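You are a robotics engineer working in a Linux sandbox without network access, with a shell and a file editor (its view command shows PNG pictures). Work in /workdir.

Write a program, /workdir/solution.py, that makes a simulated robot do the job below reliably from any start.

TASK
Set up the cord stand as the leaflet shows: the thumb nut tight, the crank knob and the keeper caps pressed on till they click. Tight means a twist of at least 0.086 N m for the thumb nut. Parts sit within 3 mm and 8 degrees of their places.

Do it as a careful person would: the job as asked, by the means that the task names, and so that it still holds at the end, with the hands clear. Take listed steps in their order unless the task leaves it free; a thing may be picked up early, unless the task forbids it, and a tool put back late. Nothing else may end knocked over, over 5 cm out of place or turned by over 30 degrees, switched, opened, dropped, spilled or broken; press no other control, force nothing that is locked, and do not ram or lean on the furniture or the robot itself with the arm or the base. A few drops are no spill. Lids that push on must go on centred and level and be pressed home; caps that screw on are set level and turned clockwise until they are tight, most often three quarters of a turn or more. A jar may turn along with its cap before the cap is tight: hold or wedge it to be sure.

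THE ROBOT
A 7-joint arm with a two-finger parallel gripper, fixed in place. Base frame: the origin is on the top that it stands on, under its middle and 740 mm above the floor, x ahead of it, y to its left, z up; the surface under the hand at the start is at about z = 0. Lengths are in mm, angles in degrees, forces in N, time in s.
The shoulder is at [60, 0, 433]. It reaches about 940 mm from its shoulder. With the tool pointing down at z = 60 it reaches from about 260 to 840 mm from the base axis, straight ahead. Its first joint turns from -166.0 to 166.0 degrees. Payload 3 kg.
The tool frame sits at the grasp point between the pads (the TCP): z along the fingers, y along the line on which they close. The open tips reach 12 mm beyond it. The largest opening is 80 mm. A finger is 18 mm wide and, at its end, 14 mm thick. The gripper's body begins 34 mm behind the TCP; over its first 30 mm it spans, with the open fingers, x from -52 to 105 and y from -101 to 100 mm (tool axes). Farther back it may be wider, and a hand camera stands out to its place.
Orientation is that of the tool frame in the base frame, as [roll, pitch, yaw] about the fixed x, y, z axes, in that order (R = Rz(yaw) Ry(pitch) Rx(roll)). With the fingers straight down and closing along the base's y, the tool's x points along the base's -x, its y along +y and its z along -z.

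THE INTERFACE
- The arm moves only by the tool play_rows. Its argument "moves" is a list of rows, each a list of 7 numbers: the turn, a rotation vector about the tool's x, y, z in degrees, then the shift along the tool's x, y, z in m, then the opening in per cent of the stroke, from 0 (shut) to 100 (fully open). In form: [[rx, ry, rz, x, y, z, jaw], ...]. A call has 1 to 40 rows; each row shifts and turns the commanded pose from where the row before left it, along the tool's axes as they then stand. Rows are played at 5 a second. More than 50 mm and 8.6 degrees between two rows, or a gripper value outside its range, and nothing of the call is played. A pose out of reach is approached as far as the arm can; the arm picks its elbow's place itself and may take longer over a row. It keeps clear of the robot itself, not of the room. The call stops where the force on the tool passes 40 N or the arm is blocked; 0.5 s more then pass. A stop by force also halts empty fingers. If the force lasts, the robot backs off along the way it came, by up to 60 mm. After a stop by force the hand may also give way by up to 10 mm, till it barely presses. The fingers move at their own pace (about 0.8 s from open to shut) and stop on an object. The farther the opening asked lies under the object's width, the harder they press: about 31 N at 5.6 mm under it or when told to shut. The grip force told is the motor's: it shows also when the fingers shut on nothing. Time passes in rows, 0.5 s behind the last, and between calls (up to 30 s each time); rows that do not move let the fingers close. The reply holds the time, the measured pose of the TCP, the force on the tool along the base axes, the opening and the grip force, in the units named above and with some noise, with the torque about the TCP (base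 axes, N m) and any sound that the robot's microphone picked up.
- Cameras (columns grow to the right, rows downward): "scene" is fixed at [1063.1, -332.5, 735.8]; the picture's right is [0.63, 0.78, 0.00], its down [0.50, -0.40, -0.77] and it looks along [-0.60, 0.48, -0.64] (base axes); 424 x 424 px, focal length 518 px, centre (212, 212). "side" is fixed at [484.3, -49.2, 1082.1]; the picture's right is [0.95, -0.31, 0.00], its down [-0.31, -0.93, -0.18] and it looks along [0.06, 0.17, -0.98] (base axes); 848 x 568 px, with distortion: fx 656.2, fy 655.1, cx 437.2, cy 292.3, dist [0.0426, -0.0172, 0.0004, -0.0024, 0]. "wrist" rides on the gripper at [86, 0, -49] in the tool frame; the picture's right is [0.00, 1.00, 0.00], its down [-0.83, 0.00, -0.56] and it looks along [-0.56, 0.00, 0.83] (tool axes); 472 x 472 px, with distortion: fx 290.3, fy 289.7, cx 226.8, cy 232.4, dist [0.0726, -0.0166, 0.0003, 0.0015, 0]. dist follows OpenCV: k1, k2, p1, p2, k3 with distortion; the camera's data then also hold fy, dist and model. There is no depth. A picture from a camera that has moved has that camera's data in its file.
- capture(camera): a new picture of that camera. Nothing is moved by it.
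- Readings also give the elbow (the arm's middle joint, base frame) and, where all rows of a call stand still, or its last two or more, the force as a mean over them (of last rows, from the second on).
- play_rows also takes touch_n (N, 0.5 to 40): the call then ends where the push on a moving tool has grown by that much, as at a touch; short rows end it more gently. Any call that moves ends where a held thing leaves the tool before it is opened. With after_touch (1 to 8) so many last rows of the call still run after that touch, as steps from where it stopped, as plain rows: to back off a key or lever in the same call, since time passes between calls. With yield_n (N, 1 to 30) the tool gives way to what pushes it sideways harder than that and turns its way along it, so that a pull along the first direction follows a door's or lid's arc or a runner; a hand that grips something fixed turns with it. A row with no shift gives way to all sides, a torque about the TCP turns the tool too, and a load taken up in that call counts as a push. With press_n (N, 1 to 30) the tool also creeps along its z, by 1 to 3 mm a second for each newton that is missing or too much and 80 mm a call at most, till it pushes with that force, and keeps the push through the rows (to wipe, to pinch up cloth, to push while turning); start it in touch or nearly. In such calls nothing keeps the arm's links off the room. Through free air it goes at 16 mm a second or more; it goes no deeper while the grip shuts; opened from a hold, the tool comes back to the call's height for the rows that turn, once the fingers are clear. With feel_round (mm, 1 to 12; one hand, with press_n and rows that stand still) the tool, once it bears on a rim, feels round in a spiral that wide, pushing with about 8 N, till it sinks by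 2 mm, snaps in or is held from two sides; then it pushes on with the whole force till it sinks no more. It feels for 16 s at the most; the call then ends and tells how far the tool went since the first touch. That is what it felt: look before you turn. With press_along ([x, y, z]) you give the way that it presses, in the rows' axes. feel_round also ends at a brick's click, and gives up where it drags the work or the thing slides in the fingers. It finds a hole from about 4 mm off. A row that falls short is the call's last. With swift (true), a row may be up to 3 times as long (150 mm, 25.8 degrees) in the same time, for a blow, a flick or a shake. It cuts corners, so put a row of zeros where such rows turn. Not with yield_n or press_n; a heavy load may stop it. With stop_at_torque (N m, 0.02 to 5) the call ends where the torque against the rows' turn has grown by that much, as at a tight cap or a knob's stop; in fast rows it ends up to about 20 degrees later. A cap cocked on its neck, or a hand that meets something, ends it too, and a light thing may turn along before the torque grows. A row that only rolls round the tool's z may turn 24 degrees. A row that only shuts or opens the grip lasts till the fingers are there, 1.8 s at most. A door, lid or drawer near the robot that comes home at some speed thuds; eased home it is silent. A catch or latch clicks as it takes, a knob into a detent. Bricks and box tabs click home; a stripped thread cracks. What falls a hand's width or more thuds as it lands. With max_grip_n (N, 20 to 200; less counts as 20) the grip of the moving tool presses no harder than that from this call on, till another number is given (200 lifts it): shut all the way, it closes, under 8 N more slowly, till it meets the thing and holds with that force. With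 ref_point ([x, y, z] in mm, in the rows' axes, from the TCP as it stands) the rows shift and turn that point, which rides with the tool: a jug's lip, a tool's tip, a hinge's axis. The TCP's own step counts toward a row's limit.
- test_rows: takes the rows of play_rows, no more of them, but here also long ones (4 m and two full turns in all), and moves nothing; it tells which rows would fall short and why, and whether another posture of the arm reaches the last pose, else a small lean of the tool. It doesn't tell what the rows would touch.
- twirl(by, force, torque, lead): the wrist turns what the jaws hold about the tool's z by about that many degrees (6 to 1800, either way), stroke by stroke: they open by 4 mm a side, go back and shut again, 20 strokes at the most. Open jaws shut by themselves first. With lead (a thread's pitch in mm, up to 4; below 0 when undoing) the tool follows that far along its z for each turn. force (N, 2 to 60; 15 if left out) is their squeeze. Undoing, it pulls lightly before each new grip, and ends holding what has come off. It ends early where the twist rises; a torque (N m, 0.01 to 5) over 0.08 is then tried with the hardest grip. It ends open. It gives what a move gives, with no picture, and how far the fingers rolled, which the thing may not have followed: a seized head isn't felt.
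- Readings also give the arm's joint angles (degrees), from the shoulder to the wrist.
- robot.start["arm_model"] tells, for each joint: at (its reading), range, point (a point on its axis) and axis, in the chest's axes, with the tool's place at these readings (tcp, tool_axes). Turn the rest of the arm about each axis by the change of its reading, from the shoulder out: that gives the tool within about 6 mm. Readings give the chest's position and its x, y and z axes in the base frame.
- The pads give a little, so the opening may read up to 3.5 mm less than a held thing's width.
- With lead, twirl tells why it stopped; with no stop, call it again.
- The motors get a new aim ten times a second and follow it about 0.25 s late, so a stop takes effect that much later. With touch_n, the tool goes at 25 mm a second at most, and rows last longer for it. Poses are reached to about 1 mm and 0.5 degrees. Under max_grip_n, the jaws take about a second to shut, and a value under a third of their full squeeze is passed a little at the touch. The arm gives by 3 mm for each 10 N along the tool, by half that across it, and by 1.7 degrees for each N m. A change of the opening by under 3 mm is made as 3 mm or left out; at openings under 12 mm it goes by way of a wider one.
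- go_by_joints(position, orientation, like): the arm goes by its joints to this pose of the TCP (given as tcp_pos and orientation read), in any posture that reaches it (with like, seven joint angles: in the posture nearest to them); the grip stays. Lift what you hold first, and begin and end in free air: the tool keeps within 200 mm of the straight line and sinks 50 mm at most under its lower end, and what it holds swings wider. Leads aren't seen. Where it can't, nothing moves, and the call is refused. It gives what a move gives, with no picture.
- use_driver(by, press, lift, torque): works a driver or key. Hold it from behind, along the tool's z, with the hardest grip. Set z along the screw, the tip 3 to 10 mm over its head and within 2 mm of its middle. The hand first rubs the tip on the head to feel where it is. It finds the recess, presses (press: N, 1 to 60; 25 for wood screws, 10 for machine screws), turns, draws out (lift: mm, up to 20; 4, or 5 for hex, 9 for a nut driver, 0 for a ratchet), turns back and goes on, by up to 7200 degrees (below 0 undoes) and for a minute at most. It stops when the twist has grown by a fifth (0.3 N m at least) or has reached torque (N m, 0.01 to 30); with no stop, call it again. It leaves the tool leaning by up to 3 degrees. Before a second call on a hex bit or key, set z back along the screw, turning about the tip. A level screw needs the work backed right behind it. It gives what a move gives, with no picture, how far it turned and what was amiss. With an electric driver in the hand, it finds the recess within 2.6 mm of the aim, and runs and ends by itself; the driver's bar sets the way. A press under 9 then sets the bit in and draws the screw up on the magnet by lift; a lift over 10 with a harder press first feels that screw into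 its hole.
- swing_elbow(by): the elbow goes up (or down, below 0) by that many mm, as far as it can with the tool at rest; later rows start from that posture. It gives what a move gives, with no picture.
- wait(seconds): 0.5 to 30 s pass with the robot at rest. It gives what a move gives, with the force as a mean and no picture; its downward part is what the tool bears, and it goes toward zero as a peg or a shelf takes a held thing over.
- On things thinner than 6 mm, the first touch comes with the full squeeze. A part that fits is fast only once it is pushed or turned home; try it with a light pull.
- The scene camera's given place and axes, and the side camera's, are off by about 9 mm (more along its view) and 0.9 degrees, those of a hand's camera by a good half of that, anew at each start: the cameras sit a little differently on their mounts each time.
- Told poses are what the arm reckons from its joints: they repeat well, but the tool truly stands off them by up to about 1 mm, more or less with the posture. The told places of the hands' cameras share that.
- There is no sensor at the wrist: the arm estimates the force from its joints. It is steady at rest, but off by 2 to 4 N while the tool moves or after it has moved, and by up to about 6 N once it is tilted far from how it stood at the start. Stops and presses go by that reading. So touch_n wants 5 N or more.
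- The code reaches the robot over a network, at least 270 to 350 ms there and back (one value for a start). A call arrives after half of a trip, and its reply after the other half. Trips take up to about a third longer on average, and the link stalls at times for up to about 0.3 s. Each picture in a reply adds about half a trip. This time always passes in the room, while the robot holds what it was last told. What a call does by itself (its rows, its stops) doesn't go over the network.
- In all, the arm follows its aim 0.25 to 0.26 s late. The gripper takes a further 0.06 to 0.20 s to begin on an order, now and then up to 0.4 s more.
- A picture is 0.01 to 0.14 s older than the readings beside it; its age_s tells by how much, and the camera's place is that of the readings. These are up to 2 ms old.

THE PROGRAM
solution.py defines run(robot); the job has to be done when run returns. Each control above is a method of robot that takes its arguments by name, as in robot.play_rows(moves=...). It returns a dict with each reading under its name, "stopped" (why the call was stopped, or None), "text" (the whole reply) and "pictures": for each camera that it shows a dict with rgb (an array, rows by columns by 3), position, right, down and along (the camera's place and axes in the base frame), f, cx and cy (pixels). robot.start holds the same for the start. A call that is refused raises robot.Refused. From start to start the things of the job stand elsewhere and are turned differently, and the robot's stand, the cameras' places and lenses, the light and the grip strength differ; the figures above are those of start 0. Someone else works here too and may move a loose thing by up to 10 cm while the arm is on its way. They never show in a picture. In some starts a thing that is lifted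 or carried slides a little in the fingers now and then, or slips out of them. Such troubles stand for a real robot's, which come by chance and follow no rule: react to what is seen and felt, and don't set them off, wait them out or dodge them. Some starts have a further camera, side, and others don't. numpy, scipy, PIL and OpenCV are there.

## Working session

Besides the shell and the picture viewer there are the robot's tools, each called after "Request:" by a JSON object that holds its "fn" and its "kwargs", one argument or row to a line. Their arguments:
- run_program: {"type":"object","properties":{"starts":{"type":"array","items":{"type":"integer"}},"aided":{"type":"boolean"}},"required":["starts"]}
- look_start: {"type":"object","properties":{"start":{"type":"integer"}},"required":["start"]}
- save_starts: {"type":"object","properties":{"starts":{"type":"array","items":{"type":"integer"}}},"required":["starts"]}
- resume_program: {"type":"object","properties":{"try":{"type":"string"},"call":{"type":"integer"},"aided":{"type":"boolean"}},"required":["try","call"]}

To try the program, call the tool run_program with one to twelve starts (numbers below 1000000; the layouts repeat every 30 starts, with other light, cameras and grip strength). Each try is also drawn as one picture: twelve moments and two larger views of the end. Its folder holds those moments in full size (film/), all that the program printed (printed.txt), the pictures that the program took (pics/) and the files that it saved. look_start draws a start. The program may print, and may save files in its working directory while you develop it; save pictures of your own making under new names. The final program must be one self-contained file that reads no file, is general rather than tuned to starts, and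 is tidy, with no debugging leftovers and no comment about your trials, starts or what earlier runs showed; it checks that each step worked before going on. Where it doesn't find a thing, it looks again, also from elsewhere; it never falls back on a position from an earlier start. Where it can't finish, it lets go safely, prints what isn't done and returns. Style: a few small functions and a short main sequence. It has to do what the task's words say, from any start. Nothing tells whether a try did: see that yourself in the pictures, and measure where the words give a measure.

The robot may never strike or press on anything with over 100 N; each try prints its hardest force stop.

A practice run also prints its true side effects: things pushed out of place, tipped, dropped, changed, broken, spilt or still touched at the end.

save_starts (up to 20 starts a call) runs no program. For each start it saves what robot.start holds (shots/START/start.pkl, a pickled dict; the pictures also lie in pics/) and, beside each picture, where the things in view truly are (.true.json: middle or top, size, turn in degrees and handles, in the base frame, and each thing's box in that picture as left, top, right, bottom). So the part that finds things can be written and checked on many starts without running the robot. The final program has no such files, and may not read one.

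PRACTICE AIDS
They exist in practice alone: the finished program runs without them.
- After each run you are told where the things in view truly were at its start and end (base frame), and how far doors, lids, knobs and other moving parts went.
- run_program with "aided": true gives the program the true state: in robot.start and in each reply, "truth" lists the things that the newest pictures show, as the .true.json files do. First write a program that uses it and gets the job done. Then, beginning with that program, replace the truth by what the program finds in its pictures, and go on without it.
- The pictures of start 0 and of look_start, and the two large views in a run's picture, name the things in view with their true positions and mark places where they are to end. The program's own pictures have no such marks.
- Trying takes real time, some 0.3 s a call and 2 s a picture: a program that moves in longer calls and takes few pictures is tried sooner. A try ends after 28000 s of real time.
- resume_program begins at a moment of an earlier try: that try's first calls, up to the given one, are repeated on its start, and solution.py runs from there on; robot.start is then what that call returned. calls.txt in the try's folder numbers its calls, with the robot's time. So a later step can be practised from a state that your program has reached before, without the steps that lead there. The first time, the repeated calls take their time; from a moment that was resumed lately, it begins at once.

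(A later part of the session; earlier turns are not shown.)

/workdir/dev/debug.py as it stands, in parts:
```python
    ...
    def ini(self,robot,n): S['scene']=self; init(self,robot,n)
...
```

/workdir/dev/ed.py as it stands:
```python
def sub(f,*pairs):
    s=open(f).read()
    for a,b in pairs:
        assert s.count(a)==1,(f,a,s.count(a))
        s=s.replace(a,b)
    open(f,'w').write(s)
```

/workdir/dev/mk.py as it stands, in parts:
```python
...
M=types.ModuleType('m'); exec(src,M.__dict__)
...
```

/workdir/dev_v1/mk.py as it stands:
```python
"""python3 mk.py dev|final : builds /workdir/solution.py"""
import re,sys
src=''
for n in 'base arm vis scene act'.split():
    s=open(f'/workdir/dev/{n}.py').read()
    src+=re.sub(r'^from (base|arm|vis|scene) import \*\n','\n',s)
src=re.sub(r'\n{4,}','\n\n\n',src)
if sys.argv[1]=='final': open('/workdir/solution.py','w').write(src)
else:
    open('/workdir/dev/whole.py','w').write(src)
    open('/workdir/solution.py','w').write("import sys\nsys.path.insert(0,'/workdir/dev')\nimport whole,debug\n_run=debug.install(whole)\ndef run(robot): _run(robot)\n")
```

```bash
cd /workdir/dev; cat scene.py debug.py; cat st.sh fs.sh sm.sh
```

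```text
from vis import *

# ---------------------------------------------------------------- the work place

MAP_X, MAP_Y, MAP_STEP = 700, 500, 4


class Scene:
    """What is known of the table: the stand and all on it, the loose parts, other things in the way."""

    def __init__(self, robot, needed):
        self.arm = Arm(robot)
        self.posts = [STUD, AXLE, ROLLER_PIN, *SPINDLES, *SOCKETS, *PEDESTALS, *EYE_HOLDERS, *DISC_RAILS]
        self.loose = [(-9, resting(kind, np.array(holder[:2])))
                      for kind, holders in ((EYE, EYE_HOLDERS), (DISC, DISC_RAILS)) for holder in holders]
        self.clutter = np.full((2 * MAP_Y // MAP_STEP, 2 * MAP_X // MAP_STEP), -99.0)
        self.balance, self.surveys = None, 0
        self.needed, self.mounted = needed, []
        self.held = None   # the grasp of the part in the fingers
        self.aimed_at, self.tried = [], []   # places and grasps tried in this step
        self.refuted = []   # parts that were not where they seemed to be

    def room(self, points, target=None, least_radius=0, slack=0):
        """The least distance of the points from all that stands on the table but the target and smaller loose parts.
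        The clutter is taken to be lower by slack."""
        parts = [part for doubt, part in self.loose if doubt < 10 and part.kind.radius > least_radius]
        posts = np.array(self.posts + [post for part in parts for post in part.posts()])
        if target:
            posts = posts[np.hypot(*(posts[:, :2] - target.centre[:2]).T) > target.kind.gap / 2 + 5]
        x, y, z = points[points[:, 2] < 125 + self.arm.load].T[:, :, None]
        gaps = np.maximum(np.hypot(x - posts[:, 0], y - posts[:, 1]) - posts[:, 2], z - posts[:, 3])
        return min(gaps.min(initial=99), (points[:, 2] - self.clutter_at(points)).min() + slack)

    def clutter_at(self, points):
        return sample(self.clutter, (points[:, :2] + [MAP_X, MAP_Y]) / MAP_STEP)

    def crowding(self, poses, opening, target):
        """What it costs that the hand comes near other things at these poses and on its way down to them.
        Small loose parts and the clutter's height are known with doubt, so they do not rule a pose out.
        Nor does a graze at the last pose, to which the hand feels its way."""
        hover, top = self.arm.way_up(poses[0])
        way = [Pose(hover.p + t * (top.p - hover.p), top.yaw, (1 - t) * hover.lean) for t in (0, 0.2, 0.5, 1)]
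        cost = 0
        for i, pose in enumerate(poses[::-1] + way):
            points = self.arm.outline(pose, opening)
            room = self.room(points, target)
            overlap = 1.5 - self.room(points, target, least_radius=20, slack=25) if room < 1.5 else 0
            if overlap > (0 if i else 4):
                return np.inf
            cost = max(cost, 3 * (12 - room) if room >= 1.5 else 300 + 60 * max(overlap, 0))
        return cost

    def lowest_clear(self, pose):
        """The pose raised till the hand and the part in it are well clear of everything."""
        while True:
            points = self.arm.outline(pose, self.held.width)
            part_room = min(self.room(pose.p[None]), pose.p[2] - floor_at(pose.p, self.arm.load) - 15) - self.arm.load
            if part_room > 10 and min(self.room(points), (points[:, 2] - floor_at(points, 5)).min()) > 10:
                return pose
            pose = pose.raised(6)

    def carry(self, goal):
        """Takes the held part to the goal, no higher than need be, so that it falls softly if it slips."""
        arc = self.arm.arc(goal)
        heights = np.array([self.lowest_clear(pose).p[2] for pose in arc])
        ramps = 20 * np.maximum(abs(np.subtract.outer(*[range(len(arc))] * 2)) - 1, 0)
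        route = [pose.raised(height) for pose, height in zip(arc, (heights - ramps).max(1))]
        return self.arm.move(route[0], step=8) and self.arm.move(*route[1:], goal)

    def go(self, options, target=None, short=lambda pose: pose):
        """Takes the hand short of the best option (cost, pose, opening) that it has room for and that the arm reaches.
        The costs of crowding, of strain and of being like a refused pose are added as an option comes to the top."""
        arm, options, refused = self.arm, list(options), []
        queue = sorted((option[0], -2, i) for i, option in enumerate(options))
        while queue and queue[0][0] < np.inf and len(refused) < 30:
            cost, stage, i = heapq.heappop(queue)
            pose, opening = options[i][1:3]
            if stage == -2:
                heapq.heappush(queue, (cost + self.crowding([short(pose), pose], opening, target), -1, i))
            elif stage == -1:
                heapq.heappush(queue, (cost + arm.strain(pose), 0, i))
            elif stage < len(refused):
                heapq.heappush(queue, (cost + 60 * sum(map(pose.resembles, refused[stage:])), len(refused), i))
            elif self.held and self.carry(short(pose)) and arm.reaches(pose) or arm.travel(short(pose), pose, opening):
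                return options[i]
            else:
                refused += [pose] * (10 if arm.reply['stopped'] else 1)
        raise Trouble('the hand has no room or does not reach there')

    def look(self):
        view = self.arm.look()
        if self.balance is not None:
            self.note(view)
        return view

    def look_at(self, target, height, turn, lean=0, part=None):
        """Looks at the target from about that side (against its bearing), or from the next best one."""
        def option(swing, tip):
            pose = viewpoint(target, self.arm.bearing(target) + turn + swing, tip, height)
            hidden = part and self.room(np.linspace(target, pose.p + pose.R @ CAMERA, 50), part) < part.kind.radius
            return abs(swing) / 4 + abs(tip - lean) / 3 + (30 if hidden else 0), pose, 80
        self.go(option(swing, tip) for swing in range(-180, 180, 20) for tip in range(-10, 51, 10))
        return self.look()

    def note(self, view):
        """Strikes out the sightings that the view belies and adds its own, keeping the surest of each part."""
        def belied(part):
            shown = view.shows(view.project(part.rims(view))).all() and np.linalg.norm(part.centre - view.p) < 300
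            return shown and part.cover(view) < 0.05 and self.room(np.linspace(part.centre, view.p, 120), part) > 10
        view.masks = colour_masks(view, self.balance)
        self.loose = [(doubt, part) for doubt, part in self.loose if doubt < -5 or not belied(part)]
        for doubt, part in sightings(view):
            if self.room(np.linspace(part.centre, view.p, 120), least_radius=99) > 3:
                same = [s for s in self.loose if s[1].kind is part.kind and self.near(s[1], part.centre)]
                doubt += 5 * sum(other.kind is part.kind and self.near(other, part.centre) for other in self.refuted)
                self.forget(part)
                self.loose.append(min(same + [(doubt, part)], key=lambda s: s[0]))
        self.loose = [(doubt, part) for doubt, part in self.loose if part.kind in self.needed]

    def expect(self, kind, point):
        """Notes where to look first for such a part."""
        self.loose.append((-11, resting(kind, point)))

    @staticmethod
    def near(part, point):
        return np.hypot(*(part.centre - point)[:2]) < part.kind.radius + 10

    def forget(self, part):
        self.loose = [s for s in self.loose if s[1].kind is not part.kind or not self.near(s[1], part.centre)]

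    def tries(self, part):
        return sum(self.near(part, point) for point in self.aimed_at)

    def survey(self):
        """Looks over the whole table, from another side each time."""
        turn, self.surveys = 100 * self.surveys, self.surveys + 1
        rows = [(100, (-300, -100, 100, 280)), (-60, (330, 110, -110, -330)), (-220, (-330, -110, 110, 330))]
        return [self.look_at(np.array([x, y, 0.0]), 200, turn) for y, xs in rows for x in xs]

    def map_clutter(self, views):
        """Large areas without table are things 60 mm high. From the first long strip behind the board, the leaflet rises."""
        floor = grid(range(-MAP_X, MAP_X, MAP_STEP), range(-MAP_Y, MAP_Y, MAP_STEP), 0)
        seen = [v.shows(v.project(floor)) & (np.linalg.norm(floor - v.p, axis=2) < 750) for v in views]
        green = sum(v.at(floor, np.float32(v.masks['green'])) * s for v, s in zip(views, seen)) / np.maximum(sum(seen), 1)
        things = morph(cv2.blur(np.maximum(green, floor_at(floor) > 0), (7, 7)) < 0.45, cv2.MORPH_OPEN, 23)
        x, y = floor[..., 0], floor[..., 1]
        paper = (cv2.blur(green, (41, 1)) < 0.55) & (y > BOARD[1] + 20) & (abs(x) < BOARD[0] + 20)
        feet = MAP_Y - MAP_STEP * np.maximum.accumulate(paper).sum(0)
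        leaflet = (y - np.maximum(feet, np.median(feet[abs(x[0]) < PLATE[0]]) - 8)) * np.tan(np.radians(55))
        self.clutter = np.where(things | (leaflet > 0), np.clip(leaflet, 60 * things, 270), -99.0)

    def find_stand(self):
        """Finds the stand in the scene picture, or else by looking round, and checks it from above."""
        arm = self.arm
        rough = find_board(View(arm.robot.start['pictures']['scene'], arm.calib))
        for x, y in [rough[1:3]] + [550 * heading(bearing)[:2] for bearing in (0, 35, -35, 70, -70)]:
            view = self.look_at(np.array([x, y, 20.0]), 300, 0, lean=10)
            match, x, y, yaw = find_board(view)
            calib, share = fit_stand([view], np.r_[x, y, 0, yaw, np.zeros(6)], (12, 8))
            if match > 0.15 and share > 0.5 and abs(lettering([view])) > 0.03:
                calib[3] += 180 * (lettering([view]) < 0)
                arm.set_calib(calib)
                return view
        raise Trouble('the stand was not found')

    def explore(self):
        """Measures the stand and the camera's mount, and takes stock of the table."""
        views = [self.find_stand()]
        for turn, lean, height in (-80, 0, 170), (0, 20, 150), (90, 0, 150), (180, 0, 190):
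            views.append(self.look_at(40 * UP, height, turn, lean))
        self.arm.set_calib(fit_stand(views, self.arm.calib, (20, 12, 8, 5, 3, 2))[0])
        views += self.survey()
        calib, share = fit_stand(views, self.arm.calib, (4, 2, 1.5))
        if share < 0.5:
            raise Trouble('the stand could not be measured')
        self.arm.set_calib(calib)
        self.balance = reference_colour(views)
        for view in views:
            view.masks = colour_masks(view, self.balance)
        self.map_clutter(views)
        for view in views:
            self.note(view)

    def inspect(self, guess):
        """Looks at a part from three sides; gives its pose and the views, or None if it is not seen there."""
        kind = guess.kind
        again = 40 * sum(np.linalg.norm(other.centre - guess.centre) < 40 for other in self.refuted)
        views = []
        with suppress(Trouble):
            views = [self.look_at(guess.centre, 110 + guess.centre[2], turn + again, part=guess) for turn in (-75, 45, 165)]
        self.forget(guess)
        for view, other in product(views, self.mounted):
            if other.kind.colour == kind.colour:
                view.masks[kind.colour] &= ~morph(other.silhouette(view), cv2.MORPH_DILATE, 7)
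        for cost, misfit, part in hypotheses(views, kind, guess.centre)[:1]:
            in_place = any(other.kind is kind and np.linalg.norm(other.centre - part.centre) < 10 for other in self.mounted)
            if cost < 5 and misfit < 17 and not in_place:
                part = settled(part)
                self.loose = [s for s in self.loose if not part.explains(s[1])] + [(-10, part)]
                return part, views
        self.refuted.append(guess)

    def find(self, kind):
        """Goes through the places where such a part was seen; if it is at none, surveys the table anew.
        What the fingers keep missing may be something else, so it is trusted less each time."""
        for anew in False, True, True:
            if anew:
                self.survey()
            for _ in range(6):
                guesses = [s for s in self.loose if s[1].kind is kind and (anew or self.tries(s[1]) < 3)]
                found = guesses and self.inspect(min(guesses, key=lambda s: s[0] + 6 * self.tries(s[1]))[1])
                if found:
                    return found
        raise Trouble(f'no {kind.name} was found')
"""development only: wraps the solution's functions with logging"""
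import functools,time,traceback,pickle,numpy as np
from spy import Spy,log
def install(M,mods=()):
    S={}
    def loc(p): a=S['scene'].arm; return (np.array(p)-a.calib[:3])@a.turn
    def truth(kind,near):
        T=[t for t in (S['spy'].truth or []) if t['name'].split()[-1]==kind.name.split()[-1]]
        if not T: return 'no truth'
        t=min(T,key=lambda t:np.linalg.norm(loc(t['centre'])-near))
        return f"truth d={loc(t['centre'])-near} tilt {t.get('tilt')} yaw {M.wrap(t.get('yaw',0)-S['scene'].arm.calib[3]):.0f}"
    def fmt(x):
        if isinstance(x,M.Part): return f'{x.kind.name}@{x.centre} t{x.tilt:.0f} az{M.azimuth(x.axis):.0f}'
        if isinstance(x,M.Pose): return f'P({x.p} y{M.wrap(x.yaw):.0f} l{x.lean:.0f})'
        if isinstance(x,M.Grasp): return f'G(c{x.cost:.0f} {fmt(x.pose)} w{x.width}/{x.opening} lay{x.lay:.0f} h{x.height:.0f} {x.ready})'
        if isinstance(x,M.Step): return f'{x.kind.name} {x.seat}'
        if isinstance(x,M.Kind): return x.name
        if isinstance(x,(M.Scene,M.Arm)): return ''
        if isinstance(x,M.View): return 'V'
        if isinstance(x,(list,tuple,range)): return '['+' '.join(fmt(y) for y in list(x)[:6])+']'
        if isinstance(x,(float,np.floating)): return f'{x:.2f}'
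        return str(x)
    def wrap(owner,name,after=None,pre=True):
        f=getattr(owner,name,None)
        if f is None: return
        @functools.wraps(f)
        def g(*a,**k):
            if pre: log(f'> {name}',*map(fmt,a),f'[call {S["spy"].n}]')
            try: r=f(*a,**k)
            except M.Trouble as e: log(f'! {name} TROUBLE',e); raise
            if after: after(r,*a,**k)
            return r
        for o in (owner,)+(tuple(mods) if owner is M else ()):
            if hasattr(o,name): setattr(o,name,g)
    init=M.Scene.__init__
    def ini(self,robot,n): S['scene']=self; init(self,robot,n)
    M.Scene.__init__=ini
    def explored(r,sc):
        log('calib',np.round(sc.arm.calib,2).tolist()); log('loose',[f'{d:.1f} '+fmt(p) for d,p in sc.loose])
        import cv2; cv2.imwrite('clutter.png',np.uint8(np.clip(sc.clutter,0,255))[::-1])
    wrap(M.Scene,'explore',explored)
    def hyp(r,views,kind,near):
        log('  hyp',' | '.join(f'c{h[0]:.1f} m{h[1]:.1f} t{h[2].tilt:.0f}' for h in r[:3]),fmt(r[0][2])+' '+truth(kind,r[0][2].centre) if r else '')
        S.setdefault('hyp',[]).append((kind.name,near,[v.picture for v in views],S['spy'].truth))
    wrap(M,'hypotheses',hyp,False)
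    wrap(M.Scene,'inspect'); wrap(M.Scene,'survey')
    wrap(M.Part,'cover',lambda r,p,v:log(f'  cover {r:.2f}',fmt(p),truth(p.kind,p.centre)),False)
    for n in 'mount set_down lower push_home tighten check_seated empty_hand'.split(): wrap(M,n)
    wrap(M,'take',None,False)
    wrap(M.Scene,'carry',lambda r,sc,g: log('  carry',r,fmt(g),f'd{sc.arm.distance(g.p):.0f} rel{M.wrap(g.yaw-sc.arm.bearing(g.p),-135):.0f}',np.round(sc.arm.reply['joint angles']).tolist(),'' if r else sc.arm.reply['stopped']),False)
    wrap(M,'stem_direction',lambda r,v,e:S.__setitem__('stem',r) or log('  stem',np.round(r,2).tolist(),f'az{M.azimuth(r):.0f}',truth(e.kind,e.centre)),False)
    import json,os
    cfg=json.load(open('/workdir/dev/inject.json'))
    if 'steps' in cfg: M.STEPS[:]=[M.STEPS[i] for i in cfg['steps']]
    if cfg.get('flick'):
        mount0=M.mount
        def mount(sc,step):
            mount0(sc,step)
            if step.kind is not M.KNOB: return
            arm=sc.arm
            def wheel():
                arm.look(); return loc([t for t in S['spy'].truth if t['name'].endswith('knob')][0]['centre'])
            log('FLICK first',wheel()-[108,20,74])
            for yaw in 0,30,60,90,120,150,180,210:
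                pose=M.Pose(wheel()+[0,0,6],yaw)
                if arm.strain(pose)>40 or not arm.travel(pose.raised(30),pose,34): continue
                arm.move(pose,step=3); arm.grip(0); arm.press(22); M.swing_crank(arm); M.let_go(sc)
                log('FLICK',yaw,wheel()-[108,20,74])
        M.mount=mount
    play=M.Arm.play
    def iplay(arm,rows,**k):
        sc=S['scene']
        if cfg and sc.held and arm.opening==0 and arm.gap>3 and not k and len(rows)>1 and S.get('drops',0)<cfg['max']:
            rng=S.setdefault('rng',np.random.default_rng(int(abs(arm.robot.start['tcp_pos'][0])*10)+cfg['seed']))
            if rng.random()<cfg['p']*min(len(rows),30)/30 and S.setdefault('per',{}).get(S['kind'],0)<cfg['per']:
                S['drops']=S.get('drops',0)+1; S['per'][S['kind']]=S['per'].get(S['kind'],0)+1
                n=rng.integers(len(rows)); o=min((arm.gap+6)/0.8,100)
                opened=[r[:6]+[o] for r in rows[n:n+2]]
                arm.robot.play_rows(moves=rows[:n]+opened+[[0]*6+[o]]*2)
                arm.reply=dict(arm.robot.play_rows(moves=[[0]*7]),stopped='the held thing left the tool'); arm.shut_at=arm.measured().p
                log('! DROP',S['kind'],fmt(arm.measured()),f'row {n}/{len(rows)}')
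                return False
        return play(arm,rows,**k)
    M.Arm.play=iplay
    fetch=M.fetch
    def fe(scene,kind): S['kind']=kind.name; return fetch(scene,kind)
    M.fetch=fe
    wrap(M.Scene,'go',lambda r,*a,**k: isinstance(r,M.Grasp) and log('> take',fmt(r),f'd{S["scene"].arm.distance(r.pose.p):.0f} rel{M.wrap(r.pose.yaw-S["scene"].arm.bearing(r.pose.p),-135):.0f} [call {S["spy"].n}]'),False)
    go=M.Scene.go
    def go2(sc,options,target=None,**k):
        options=list(options)
        try: return go(sc,options,target,**k)
        except M.Trouble:
            log('  nogo',len(options),'options',fmt(target),'near:',[f'{d:.0f} '+fmt(p) for d,p in sc.loose if target and np.hypot(*(p.centre-target.centre)[:2])<90])
            S.setdefault('nogo',[]).append(dict(loose=[(d,p.kind.name,p.centre,p.axis) for d,p in sc.loose],posts=[tuple(p) for p in sc.posts],target=target and (target.kind.name,target.centre,target.axis),stem=S.get('stem')))
            raise
    M.Scene.go=go2
    wrap(M.Arm,'travel',lambda r,arm,goal,last,o: r or log('  travel refused',fmt(last),f'd{arm.distance(last.p):.0f} rel{M.wrap(last.yaw-arm.bearing(last.p),-135):.0f}'),False)
    wrap(M,'crank_angle',lambda r,v,w:log('  crank',r,truth(w.kind,w.centre)),False)
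    look=M.Arm.look
    def lk(self):
        v=look(self)
        K=S.setdefault('known',{})
        for t in S['spy'].truth or []:
            n=t['name'].split()[-1]; c=np.array(t['centre'])
            if n in('spool','knob','cap','wheel','roller','spring','nut','eye','disc') and not any(np.linalg.norm(c-k)<2.5 for k in K.setdefault(n,[])):
                K[n].append(c); p=loc(c)
                if S['scene'].balance is not None and np.linalg.norm(p-self.measured().p)>32 and not(abs(p[0])<125 and abs(p[1])<60 and p[2]>40): log('  NEW',n,p,t.get('tilt'),f'[call {S["spy"].n}]')
        if self.opening==0 and S['spy'].truth:
            m=self.measured(); T=[t for t in S['spy'].truth if np.linalg.norm(loc(t['centre'])-m.p)<32]
            log('  inhand',[(t['name'],(loc(t['centre'])-m.p)@m.R,t.get('tilt')) for t in T],'tcp err',m.p-self.pose.p)
        return v
    M.Arm.look=lk
    if cfg.get('extra'):
        ch=M.check_held
        def chk(scene):
            arm=scene.arm
            S.setdefault('held',[]).append((S['kind'],S['spy'].n,arm.look().picture,arm.measured(),S['spy'].truth,arm.reply['finger_gap'])); return ch(scene)
        M.check_held=chk
    def endcheck():
        T=[]
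        for cam in 'wrist','scene','side':
            try: T+=S['spy'].capture(camera=cam).get('truth') or []
            except Exception: pass
        base=[t for t in T if t['name']=='cord stand base']
        want=[('eye',-40,30,47),('eye',-40,-30,47),('disc',2,0,52),('disc',2,0,58),('spring',2,0,69),('nut',2,0,83),('roller',80,-34,56),('wheel',80,20,61),('knob',108,20,74),('spool',-98,38,51),('spool',-98,-38,51),('cap',-98,38,88),('cap',-98,-38,88),('cap',80,20,81)]
        out=[]; worst=0
        for n,*p in [want[i] for i in cfg.get('steps',range(14))]:
            c=[(np.linalg.norm((np.array(t['centre'])-[*base[0]['centre'][:2],0])@M.spin(base[0]['yaw'])-p),t) for t in T if t['name'].endswith(n)]
            d,t=min(c,key=lambda x:x[0],default=(99,{}))
            yaw=abs(M.wrap(2*(t.get('yaw',0)-base[0]['yaw'])))/2 if n in('eye','wheel') else 0
            if d>2.8 or 5<t.get('tilt',0)<175 or yaw>5.5: out.append(f"{n} d{d:.1f} t{t.get('tilt')} y{yaw:.0f}")
        print('CHECK',out or 'ok'); log('CHECK',out or 'ok')
    def run(robot):
        S['spy']=Spy(robot); t=time.process_time()
        try:
            M.run(S['spy'])
            if 'truth' in robot.start: endcheck()
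        except Exception: log(traceback.format_exc()); raise
        finally:
            log('cpu',time.process_time()-t)
            if S.get('scene') is not None: pickle.dump(dict(calib=S['scene'].arm.calib,balance=S['scene'].balance,hyp=S.get('hyp'),nogo=S.get('nogo'),clutter=S['scene'].clutter,start={k:v for k,v in robot.start.items() if k!='pictures'},seat=S.get('seat'),held=[(a,b,c,tuple(d),e,f) for a,b,c,d,e,f in S.get('held',[])]),open('data.pkl','wb'))
    return run
#!/bin/bash
# st.sh run from to : the events of one step
sed -n "/^> mount.*$2/,/^> mount.*$3/p" ../runs/$1/log.txt | grep -E "^! (mount|DROP)|^> (take|mount|survey)|  hyp|carry False|left the tool|NEW|refused|TOUCH.*$4" | grep -v "touch_n': 6" | sed -E 's/ J \[[^]]*\]//; s/ \| c[^@]*@/ @/; s/ +/ /g; s/ \[call ([0-9]+)\]/ #\1/; s/ truth d=/ e/' | cut -c1-140
#!/bin/bash
# force stops of a run, with the step they fell in
for d in /workdir/runs/$1_start*; do awk -v d=$(basename $d) '/^> /{s=$0} /^> mount/{m=$0} /passed its limit|blocked/{print d, m, "|", s, "|", substr($0,1,150)}' $d/log.txt | sed -E 's/ J \[[^]]*\].*//; s/ +/ /g' | cut -c1-260; done
#!/bin/bash
# short summary of the logs of a run
for d in /workdir/runs/$1_start*; do echo "== $(basename $d) refused $(grep -c 'travel refused' $d/log.txt) takes $(grep -c '> take' $d/log.txt) $(grep '^cpu' $d/log.txt | cut -c1-8)"; grep -E "^! (mount|explore)|Error|thud|left the tool|stops so far: .*[0-9] N'\]|crack" $d/log.txt | grep -v "stops so far" | cut -c1-${2:-170} | uniq -c | head -${3:-8}; done
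```

```bash
cd /workdir/dev; grep -E "^! (mount|DROP|take)|^> (take|mount|survey)|  hyp|  stem|NEW|TOUCH" ../runs/066_start249/log.txt | sed -E 's/ J \[[^]]*\]//; s/ +/ /g' | cut -c1-200 | head -70
```

```text
> survey [call 25]
> mount guide eye 23 [call 88]
 hyp c-7.5 m6.9 t90 | c0.1 m13.8 t0 | c5.6 m12.8 t48 guide eye@[-260.1 -15.1 46.7] t90 az94 truth d=[ 0.3 1.1 -13.7] tilt 0 yaw 90
 stem [-0.0, -0.0, -1.0] az-180 truth d=[ 0.3 1.1 -14. ] tilt 0 yaw 90
> take G(c0 P([-260.1 -15.1 53. ] y-176 l0) w8/26 lay0 h44 True) d515 rel30 [call 111]
 NEW spool [-214.6 51.1 37. ] 0 [call 112]
> mount guide eye 23 [call 134]
 hyp c-7.8 m7.6 t90 | c0.4 m13.8 t0 | c3.9 m17.1 t90 guide eye@[-190. -15.1 46.2] t90 az93 truth d=[ 0.1 0.4 -13.2] tilt 0 yaw 90
 stem [-0.0, -0.0, -1.0] az-180 truth d=[ 0.1 0.4 -14. ] tilt 0 yaw 90
> take G(c0 P([-190. -15.1 53. ] y-177 l0) w8/26 lay0 h44 True) d453 rel33 [call 154]
! DROP guide eye P([-190.1 -15.2 88.4] y-177 l0) row 3/8
! mount TROUBLE the part has slipped
> mount guide eye 23 [call 166]
 NEW eye [-168.6 -16.1 21. ] 101 [call 172]
 hyp c-5.1 m8.6 t90 | c2.2 m14.5 t0 | c2.3 m17.9 t90 guide eye@[-154.5 -18.6 17. ] t90 az86 truth d=[-14.1 2.5 4. ] tilt 101 yaw 84
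 stem [-0.97, 0.1, 0.21] az174 truth d=[-14.1 2.5 3. ] tilt 101 yaw 84
> take G(c122 P([-159. -18.1 25.9] y174 l20) w8/26 lay32 h16 False) d425 rel26 [call 187]
! DROP guide eye P([-209.4 -200.1 34.9] y-116 l32) row 11/12
 NEW eye [-226.7 -233.9 7. ] 82 [call 204]
 hyp c-7.1 m5.2 t90 | c2.2 m13.6 t0 | c3.8 m10.5 t63 guide eye@[-220. -222.5 8.1] t90 az-23 truth d=[ -6.7 -11.4 -1.1] tilt 82 yaw 155
 stem [-0.43, -0.89, -0.14] az-116 truth d=[ -6.7 -11.4 -2. ] tilt 82 yaw 155
> take G(c50 P([-217.4 -217.1 17.6] y-116 l-30) w8/26 lay50 h46 False) d421 rel67 [call 219]
 #222 play_rows 11 {'touch_n': 12} t=340 [376.2, 274.5, 27.6] F [1.4, -0.2, 2.4] gap 26.2 0.2 ['stopped in row 7: TOUCH']
! take TROUBLE the fingers did not get down to the part
! mount TROUBLE the fingers did not get down to the part
> mount guide eye 23 [call 223]
 hyp c-5.7 m6.4 t90 | c-2.7 m12.8 t90 | c1.3 m11.6 t0 guide eye@[-219.6 -222.4 8.6] t90 az156 truth d=[ -7.1 -11.4 -1.6] tilt 82 yaw 155
 stem [-0.43, -0.89, -0.14] az-116 truth d=[ -7.1 -11.4 -2. ] tilt 82 yaw 155
> take G(c109 P([-217. -217.1 16.5] y79 l40) w8/26 lay-40 h45 False) d420 rel-98 [call 244]
 #247 play_rows 10 {'touch_n': 12} t=388 [380.1, 271.8, 29.4] F [0.3, -1.0, 4.5] gap 26.2 0.1 ['stopped in row 5: TOUCH']
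! take TROUBLE the fingers did not get down to the part
! mount TROUBLE the fingers did not get down to the part
> mount guide eye 23 [call 248]
 NEW cap [-250. -209.1 8. ] 0 [call 255]
 hyp 
 hyp c-5.3 m6.3 t90 | c-2.5 m12.0 t90 | c-1.7 m12.5 t0 guide eye@[-219.9 -222.2 8.3] t90 az159 truth d=[ -6.8 -11.7 -1.3] tilt 82 yaw 155
 stem [-0.43, -0.89, -0.14] az-116 truth d=[ -6.8 -11.7 -2. ] tilt 82 yaw 155
> take G(c115 P([-217.6 -217.4 14.2] y-116 l5) w8/26 lay-3 h13 False) d421 rel67 [call 286]
 #289 play_rows 11 {'touch_n': 12} t=457 [374.1, 281.5, 28.8] F [0.7, -0.2, 1.5] gap 25.9 0.0 ['stopped in row 5: TOUCH']
! take TROUBLE the fingers did not get down to the part
! mount TROUBLE the fingers did not get down to the part
> mount guide eye 23 [call 290]
> survey [call 290]
 hyp c-5.4 m6.4 t90 | c2.6 m13.4 t0 | c3.8 m10.7 t69 guide eye@[-219.8 -222.3 8.5] t90 az-25 truth d=[ -6.9 -11.6 -1.5] tilt 82 yaw 155
 stem [-0.43, -0.89, -0.14] az-116 truth d=[ -6.9 -11.6 -2. ] tilt 82 yaw 155
> take G(c110 P([-217.2 -217. 17.6] y-116 l-30) w8/26 lay50 h46 False) d420 rel67 [call 378]
 #381 play_rows 11 {'touch_n': 12} t=588 [376.1, 276.3, 25.5] F [1.4, -0.3, 2.9] gap 25.9 0.1 ['stopped in row 9: TOUCH']
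! take TROUBLE the fingers did not get down to the part
! mount TROUBLE the fingers did not get down to the part
> mount guide eye 23 [call 382]
 NEW cap [-188.5 -117.9 17. ] 0 [call 390]
 hyp c5.3 m23.3 t90 | c8.1 m25.3 t0 | c11.8 m22.4 t58 guide eye@[329.9 -6.9 14.6] t90 az88 truth d=[-369.8 37.4 32.4] tilt 0 yaw -0
> survey [call 402]
 hyp c4.2 m17.3 t90 | c5.9 m17.7 t90 | c5.9 m22.1 t90 guide eye@[322.6 -8.3 12.4] t90 az-12 truth d=[-362.6 38.8 34.6] tilt 0 yaw -0
 hyp c-5.9 m5.6 t90 | c-3.0 m11.6 t90 | c-0.9 m12.4 t0 guide eye@[-219.7 -222.2 8.8] t90 az-24 truth d=[ -7. -11.6 -1.8] tilt 82 yaw 155
 stem [-0.43, -0.89, -0.14] az-116 truth d=[ -7. -11.6 -2. ] tilt 82 yaw 155
> take G(c122 P([-222.7 -228.3 16.2] y-116 l25) w8/26 lay17 h17 False) d425 rel66 [call 504]
 #507 play_rows 11 {'touch_n': 12} t=792 [369.2, 295.9, 27.0] F [-0.4, -0.9, 3.5] gap 26.2 0.3 ['stopped in row 7: TOUCH']
! take TROUBLE the fingers did not get down to the part
! mount TROUBLE the fingers did not get down to the part
> mount guide eye 23 [call 508]
> survey [call 508]
 hyp c-5.3 m6.4 t90 | c-1.4 m13.4 t0 | c6.2 m9.6 t35 guide eye@[-219.8 -222.3 8.5] t90 az157 truth d=[ -6.9 -11.6 -1.5] tilt 82 yaw 155
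 stem [-0.43, -0.89, -0.14] az-116 truth d=[ -6.9 -11.6 -2. ] tilt 82 yaw 155
> take G(c126 P([-222.8 -228.5 16.3] y-116 l45) w8/26 lay37 h17 False) d426 rel66 [call 600]
 #603 play_rows 11 {'touch_n': 12} t=932 [367.7, 298.5, 23.8] F [0.0, -1.0, 2.1] gap 25.9 0.0 ['stopped in row 7: TOUCH']
! take TROUBLE the fingers did not get down to the part
! mount TROUBLE the fingers did not get down to the part
> mount guide eye 23 [call 604]
> survey [call 604]
```

```bash
cd /workdir/dev; python3 - <<'E'
from ed import sub
sub('debug.py',("    def ini(self,robot,n): S['scene']=self; init(self,robot,n)","    ALL=[s.kind for s in M.STEPS]\n    def ini(self,robot,n): S['scene']=self; init(self,robot,list(ALL))"))
E
python3 mk.py dev; cat inject.json
```

```text
undefined: set() lines 1340 longest 126
eye [(0, 0, 0, 44, 8), (51, 50, -40, 40, 18), (44, 50, -32, 45, 8)]
{"max":3,"per":3,"seed":1,"p":1.2,"steps":[0,1]}
```

Request:
{"fn": "run_program", "kwargs": {
  "starts": [249,252,257,263,255,256],
  "aided": true
}}

```text
start 249: the program ran to its end; ended at 740 s after 436 calls; force stops 0; side effects: none; picture: runs/067_start249/film.png
truly, at the start (base frame, mm): cord spool middle [607.0, 150.0, 37.0], turned -152.0 degrees; guide eye middle [548.0, 166.0, 33.0], turned -45.0 degrees; tension disc middle [235.0, -140.0, 19.0], turned -135.0 degrees; cord spool middle [542.0, -26.0, 37.0], turned 144.0 degrees; guide eye middle [498.0, 117.0, 33.0], turned -45.0 degrees; tension disc middle [196.0, -179.0, 19.0], turned -135.0 degrees; tension spring middle [53.0, -307.0, 8.0], turned -163.0 degrees; measuring wheel middle [274.0, -221.0, 21.0], turned -135.0 degrees; pinch roller middle [52.0, -193.0, 7.0], turned -176.0 degrees; thumb nut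 middle [313.0, 158.0, 7.0], turned 99.0 degrees; crank knob middle [133.0, -256.0, 8.0], turned -138.0 degrees; keeper cap middle [403.0, 293.0, 8.0], turned -157.0 degrees; keeper cap middle [472.0, 286.0, 8.0], turned -69.0 degrees; keeper cap middle [424.0, 184.0, 17.0], turned 33.0 degrees; cord stand base middle [375.0, -28.0, 51.0], turned -135.0 degrees; cord stand leaflet middle [518.0, -275.0, 133.0], turned -137.0 degrees
truly, at the end (base frame, mm): cord spool middle [607.0, 150.0, 37.0], turned -152.0 degrees; guide eye middle [424.0, -21.0, 47.0], turned -135.0 degrees; tension disc middle [235.0, -140.0, 19.0], turned -135.0 degrees; cord spool middle [542.0, -26.0, 37.0], turned 144.0 degrees; guide eye middle [382.0, 22.0, 47.0], turned 45.0 degrees; tension disc middle [196.0, -179.0, 19.0], turned -135.0 degrees; tension spring middle [53.0, -307.0, 8.0], turned -163.0 degrees; measuring wheel middle [274.0, -221.0, 21.0], turned -135.0 degrees; pinch roller middle [52.0, -193.0, 7.0], turned -176.0 degrees; thumb nut middle [313.0, 158.0, 7.0], turned 99.0 degrees; crank knob middle [133.0, -256.0, 8.0], turned -138.0 degrees; keeper cap middle [403.0, 293.0, 8.0], turned -157.0 degrees; keeper cap middle [472.0, 286.0, 8.0], turned -69.0 degrees; keeper cap middle [424.0, 184.0, 17.0], turned 33.0 degrees; cord stand base middle [375.0, -28.0, 51.0], turned -135.0 degrees; cord stand parts board middle [375.0, -28.0, 10.0], turned -135.0 degrees
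guide eye: the part has slipped
guide eye: the part does not stay upright
The cord stand is set up.
CHECK ok

start 252: the program ran to its end; ended at 427 s after 281 calls; force stops 0; side effects: none; picture: runs/067_start252/film.png
truly, at the start (base frame, mm): cord spool middle [771.0, 355.0, 37.0], turned -60.0 degrees; guide eye middle [689.0, 378.0, 33.0], turned -45.0 degrees; tension disc middle [376.0, 72.0, 19.0], turned -135.0 degrees; cord spool middle [772.0, 234.0, 32.0], turned 47.0 degrees; guide eye middle [640.0, 329.0, 33.0], turned -45.0 degrees; tension disc middle [337.0, 33.0, 19.0], turned -135.0 degrees; tension spring middle [286.0, 25.0, 17.0], turned 40.0 degrees; measuring wheel middle [429.0, -21.0, 21.0], turned -14.0 degrees; pinch roller middle [232.0, -79.0, 7.0], turned 41.0 degrees; thumb nut middle [399.0, 209.0, 16.0], turned -137.0 degrees; crank knob middle [228.0, 139.0, 8.0], turned -4.0 degrees; keeper cap middle [586.0, 443.0, 8.0], turned -158.0 degrees; keeper cap middle [707.0, 423.0, 17.0], turned -176.0 degrees; keeper cap middle [466.0, 332.0, 10.0], turned 51.0 degrees; cord stand base middle [516.0, 184.0, 51.0], turned -135.0 degrees; cord stand parts board middle [516.0, 184.0, 10.0], turned -135.0 degrees
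truly, at the end (base frame, mm): cord spool middle [771.0, 355.0, 37.0], turned -60.0 degrees; guide eye middle [566.0, 191.0, 47.0], turned 45.0 degrees; tension disc middle [376.0, 72.0, 19.0], turned -135.0 degrees; cord spool middle [772.0, 234.0, 32.0], turned 47.0 degrees; guide eye middle [523.0, 233.0, 47.0], turned 45.0 degrees; tension disc middle [337.0, 33.0, 19.0], turned -135.0 degrees; tension spring middle [286.0, 25.0, 17.0], turned 40.0 degrees; measuring wheel middle [429.0, -20.0, 21.0], turned -14.0 degrees; pinch roller middle [232.0, -79.0, 7.0], turned 41.0 degrees; thumb nut middle [399.0, 209.0, 16.0], turned -137.0 degrees; crank knob middle [228.0, 139.0, 8.0], turned -4.0 degrees; keeper cap middle [586.0, 443.0, 8.0], turned -158.0 degrees; keeper cap middle [707.0, 423.0, 17.0], turned -176.0 degrees; keeper cap middle [466.0, 332.0, 10.0], turned 51.0 degrees; cord stand base middle [516.0, 184.0, 51.0], turned -135.0 degrees; cord stand parts board middle [516.0, 184.0, 10.0], turned -135.0 degrees
guide eye: the fingers did not find the part
guide eye: the part has slipped
guide eye: the part has slipped
The cord stand is set up.
CHECK ok

start 257: the program ran to its end; ended at 477 s after 288 calls; force stops 0; side effects: none; picture: runs/067_start257/film.png
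truly, at the start (base frame, mm): cord spool middle [212.0, 285.0, 37.0], turned -72.0 degrees; guide eye middle [245.0, 220.0, 33.0], turned 90.0 degrees; tension disc middle [683.0, 215.0, 19.0], turned 0.0 degrees; cord spool middle [320.0, 265.0, 37.0], turned -89.0 degrees; guide eye middle [315.0, 220.0, 33.0], turned 90.0 degrees; tension disc middle [738.0, 215.0, 19.0], turned 0.0 degrees; tension spring middle [760.0, 41.0, 8.0], turned -176.0 degrees; measuring wheel middle [713.0, 300.0, 21.0], turned 0.0 degrees; pinch roller middle [842.0, 83.0, 7.0], turned -31.0 degrees; thumb nut middle [565.0, 108.0, 11.0], turned -163.0 degrees; crank knob middle [747.0, 128.0, 17.0], turned -79.0 degrees; keeper cap middle [218.0, 101.0, 8.0], turned 125.0 degrees; keeper cap middle [302.0, 49.0, 8.0], turned -3.0 degrees; keeper cap middle [414.0, 104.0, 12.0], turned -83.0 degrees; cord stand base middle [505.0, 235.0, 51.0], turned 0.0 degrees; cord stand parts board middle [505.0, 235.0, 10.0], turned 0.0 degrees
truly, at the end (base frame, mm): cord spool middle [212.0, 285.0, 37.0], turned -72.0 degrees; guide eye middle [465.0, 205.0, 47.0], turned -180.0 degrees; tension disc middle [683.0, 215.0, 19.0], turned 0.0 degrees; cord spool middle [320.0, 265.0, 37.0], turned -89.0 degrees; guide eye middle [465.0, 266.0, 47.0], turned 0.0 degrees; tension disc middle [738.0, 215.0, 19.0], turned 0.0 degrees; tension spring middle [760.0, 41.0, 8.0], turned -176.0 degrees; measuring wheel middle [713.0, 300.0, 21.0], turned 0.0 degrees; pinch roller middle [842.0, 83.0, 7.0], turned -31.0 degrees; thumb nut middle [565.0, 108.0, 11.0], turned -163.0 degrees; crank knob middle [748.0, 127.0, 17.0], turned -40.0 degrees; keeper cap middle [218.0, 101.0, 8.0], turned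 125.0 degrees; keeper cap middle [302.0, 49.0, 8.0], turned -3.0 degrees; keeper cap middle [414.0, 104.0, 12.0], turned -84.0 degrees; cord stand base middle [505.0, 235.0, 51.0], turned 0.0 degrees; cord stand parts board middle [505.0, 235.0, 10.0], turned 0.0 degrees
guide eye: the part has slipped
guide eye: the part has slipped
The cord stand is set up.
CHECK ok

start 263: the program ran to its end; ended at 1755 s after 999 calls; force stops 0; side effects: none; picture: runs/067_start263/film.png
truly, at the start (base frame, mm): cord spool middle [360.0, -171.0, 37.0], turned -125.0 degrees; guide eye middle [270.0, -195.0, 33.0], turned 0.0 degrees; tension disc middle [265.0, -633.0, 19.0], turned -90.0 degrees; cord spool middle [350.0, -271.0, 37.0], turned -90.0 degrees; guide eye middle [270.0, -265.0, 33.0], turned 0.0 degrees; tension disc middle [265.0, -688.0, 19.0], turned -90.0 degrees; tension spring middle [155.0, -766.0, 5.0], turned -51.0 degrees; measuring wheel middle [350.0, -663.0, 21.0], turned -90.0 degrees; pinch roller middle [156.0, -697.0, 12.0], turned 171.0 degrees; thumb nut middle [100.0, -608.0, 7.0], turned 133.0 degrees; crank knob middle [108.0, -661.0, 8.0], turned -138.0 degrees; keeper cap middle [102.0, -173.0, 8.0], turned -1.0 degrees; keeper cap middle [231.0, -162.0, 17.0], turned -118.0 degrees; keeper cap middle [71.0, -425.0, 8.0], turned -159.0 degrees
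truly, at the end (base frame, mm): cord spool middle [360.0, -171.0, 37.0], turned -125.0 degrees; guide eye middle [315.0, -415.0, 47.0], turned 92.0 degrees; tension disc middle [265.0, -633.0, 19.0], turned -90.0 degrees; cord spool middle [350.0, -271.0, 37.0], turned -90.0 degrees; guide eye middle [256.0, -415.0, 47.0], turned 90.0 degrees; tension disc middle [265.0, -688.0, 19.0], turned -90.0 degrees; tension spring middle [155.0, -766.0, 5.0], turned -51.0 degrees; measuring wheel middle [350.0, -663.0, 21.0], turned -90.0 degrees; pinch roller middle [156.0, -697.0, 12.0], turned 171.0 degrees; thumb nut middle [100.0, -608.0, 7.0], turned 133.0 degrees; crank knob middle [108.0, -661.0, 8.0], turned -138.0 degrees; keeper cap middle [102.0, -173.0, 8.0], turned -1.0 degrees; keeper cap middle [231.0, -162.0, 17.0], turned -118.0 degrees; keeper cap middle [71.0, -425.0, 8.0], turned -159.0 degrees; cord stand base middle [285.0, -455.0, 51.0], turned -90.0 degrees; cord stand parts board middle [285.0, -455.0, 10.0], turned -90.0 degrees
guide eye: the part has slipped
guide eye: the part has slipped
guide eye: the part has slipped
guide eye: the part does not stay upright
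guide eye: the part does not stay upright
guide eye: the part does not stay upright
The cord stand is set up.
CHECK ok

start 255: the program ran to its end; ended at 381 s after 242 calls; force stops 1, the hardest at 40 N; side effects: none; picture: runs/067_start255/film.png
truly, at the start (base frame, mm): cord spool middle [369.0, 17.0, 37.0], turned -46.0 degrees; guide eye middle [329.0, -18.0, 33.0], turned 45.0 degrees; tension disc middle [635.0, -331.0, 19.0], turned -45.0 degrees; cord spool middle [439.0, -15.0, 37.0], turned -45.0 degrees; guide eye middle [378.0, -67.0, 33.0], turned 45.0 degrees; tension disc middle [674.0, -370.0, 19.0], turned -45.0 degrees; tension spring middle [581.0, -517.0, 8.0], turned 105.0 degrees; measuring wheel middle [716.0, -292.0, 21.0], turned -45.0 degrees; pinch roller middle [733.0, -432.0, 7.0], turned 123.0 degrees; thumb nut middle [490.0, -397.0, 7.0], turned 141.0 degrees; crank knob middle [574.0, -457.0, 8.0], turned 56.0 degrees; keeper cap middle [216.0, -19.0, 8.0], turned -95.0 degrees; keeper cap middle [276.0, -21.0, 17.0], turned -3.0 degrees; keeper cap middle [257.0, -203.0, 8.0], turned 117.0 degrees; cord stand leaflet middle [631.0, 49.0, 133.0], turned -42.0 degrees; cord stand base middle [523.0, -191.0, 51.0], turned -45.0 degrees
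truly, at the end (base frame, mm): cord spool middle [369.0, 17.0, 37.0], turned -46.0 degrees; guide eye middle [474.0, -184.0, 47.0], turned -45.0 degrees; tension disc middle [635.0, -331.0, 19.0], turned -45.0 degrees; cord spool middle [439.0, -15.0, 37.0], turned -45.0 degrees; guide eye middle [516.0, -142.0, 47.0], turned 135.0 degrees; tension disc middle [674.0, -370.0, 19.0], turned -45.0 degrees; tension spring middle [581.0, -517.0, 8.0], turned 105.0 degrees; measuring wheel middle [716.0, -292.0, 21.0], turned -45.0 degrees; pinch roller middle [733.0, -432.0, 7.0], turned 123.0 degrees; thumb nut middle [490.0, -397.0, 7.0], turned 141.0 degrees; crank knob middle [574.0, -457.0, 8.0], turned 56.0 degrees; keeper cap middle [216.0, -19.0, 8.0], turned -95.0 degrees; keeper cap middle [276.0, -21.0, 17.0], turned -3.0 degrees; keeper cap middle [257.0, -203.0, 8.0], turned 117.0 degrees; cord stand base middle [523.0, -191.0, 51.0], turned -45.0 degrees; cord stand parts board middle [523.0, -191.0, 10.0], turned -45.0 degrees
guide eye: the part has slipped
guide eye: the part has slipped
The cord stand is set up.
CHECK ok

start 256: the program ran to its end; ended at 325 s after 209 calls; force stops 0; side effects: none; picture: runs/067_start256/film.png
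truly, at the start (base frame, mm): cord spool middle [310.0, -710.0, 37.0], turned 168.0 degrees; guide eye middle [343.0, -654.0, 33.0], turned -135.0 degrees; tension disc middle [37.0, -341.0, 19.0], turned 135.0 degrees; cord spool middle [245.0, -646.0, 37.0], turned 173.0 degrees; guide eye middle [294.0, -605.0, 33.0], turned -135.0 degrees; tension disc middle [-2.0, -302.0, 19.0], turned 135.0 degrees; tension spring middle [68.0, -269.0, 17.0], turned 128.0 degrees; measuring wheel middle [-71.0, -406.0, 21.0], turned 53.0 degrees; pinch roller middle [-83.0, -172.0, 7.0], turned 117.0 degrees; thumb nut middle [191.0, -264.0, 7.0], turned -69.0 degrees; crank knob middle [-20.0, -199.0, 8.0], turned 162.0 degrees; keeper cap middle [445.0, -506.0, 8.0], turned 134.0 degrees; keeper cap middle [510.0, -567.0, 8.0], turned 29.0 degrees; keeper cap middle [334.0, -432.0, 8.0], turned 171.0 degrees; cord stand base middle [149.0, -481.0, 51.0], turned 135.0 degrees; cord stand parts board middle [149.0, -481.0, 10.0], turned 135.0 degrees
truly, at the end (base frame, mm): cord spool middle [310.0, -710.0, 37.0], turned 168.0 degrees; guide eye middle [156.0, -530.0, 47.0], turned 135.0 degrees; tension disc middle [37.0, -341.0, 19.0], turned 135.0 degrees; cord spool middle [245.0, -646.0, 37.0], turned 173.0 degrees; guide eye middle [198.0, -488.0, 47.0], turned -45.0 degrees; tension disc middle [-2.0, -302.0, 19.0], turned 135.0 degrees; tension spring middle [68.0, -269.0, 17.0], turned 128.0 degrees; pinch roller middle [-83.0, -172.0, 7.0], turned 117.0 degrees; thumb nut middle [191.0, -264.0, 7.0], turned -69.0 degrees; crank knob middle [-20.0, -199.0, 8.0], turned 162.0 degrees; keeper cap middle [445.0, -506.0, 8.0], turned 134.0 degrees; keeper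 cap middle [510.0, -567.0, 8.0], turned 29.0 degrees; keeper cap middle [334.0, -432.0, 8.0], turned 171.0 degrees; cord stand base middle [149.0, -481.0, 51.0], turned 135.0 degrees; cord stand parts board middle [149.0, -481.0, 10.0], turned 135.0 degrees; cord stand leaflet middle [-95.0, -636.0, 133.0], turned 137.0 degrees
guide eye: the part has slipped
The cord stand is set up.
CHECK ok
```

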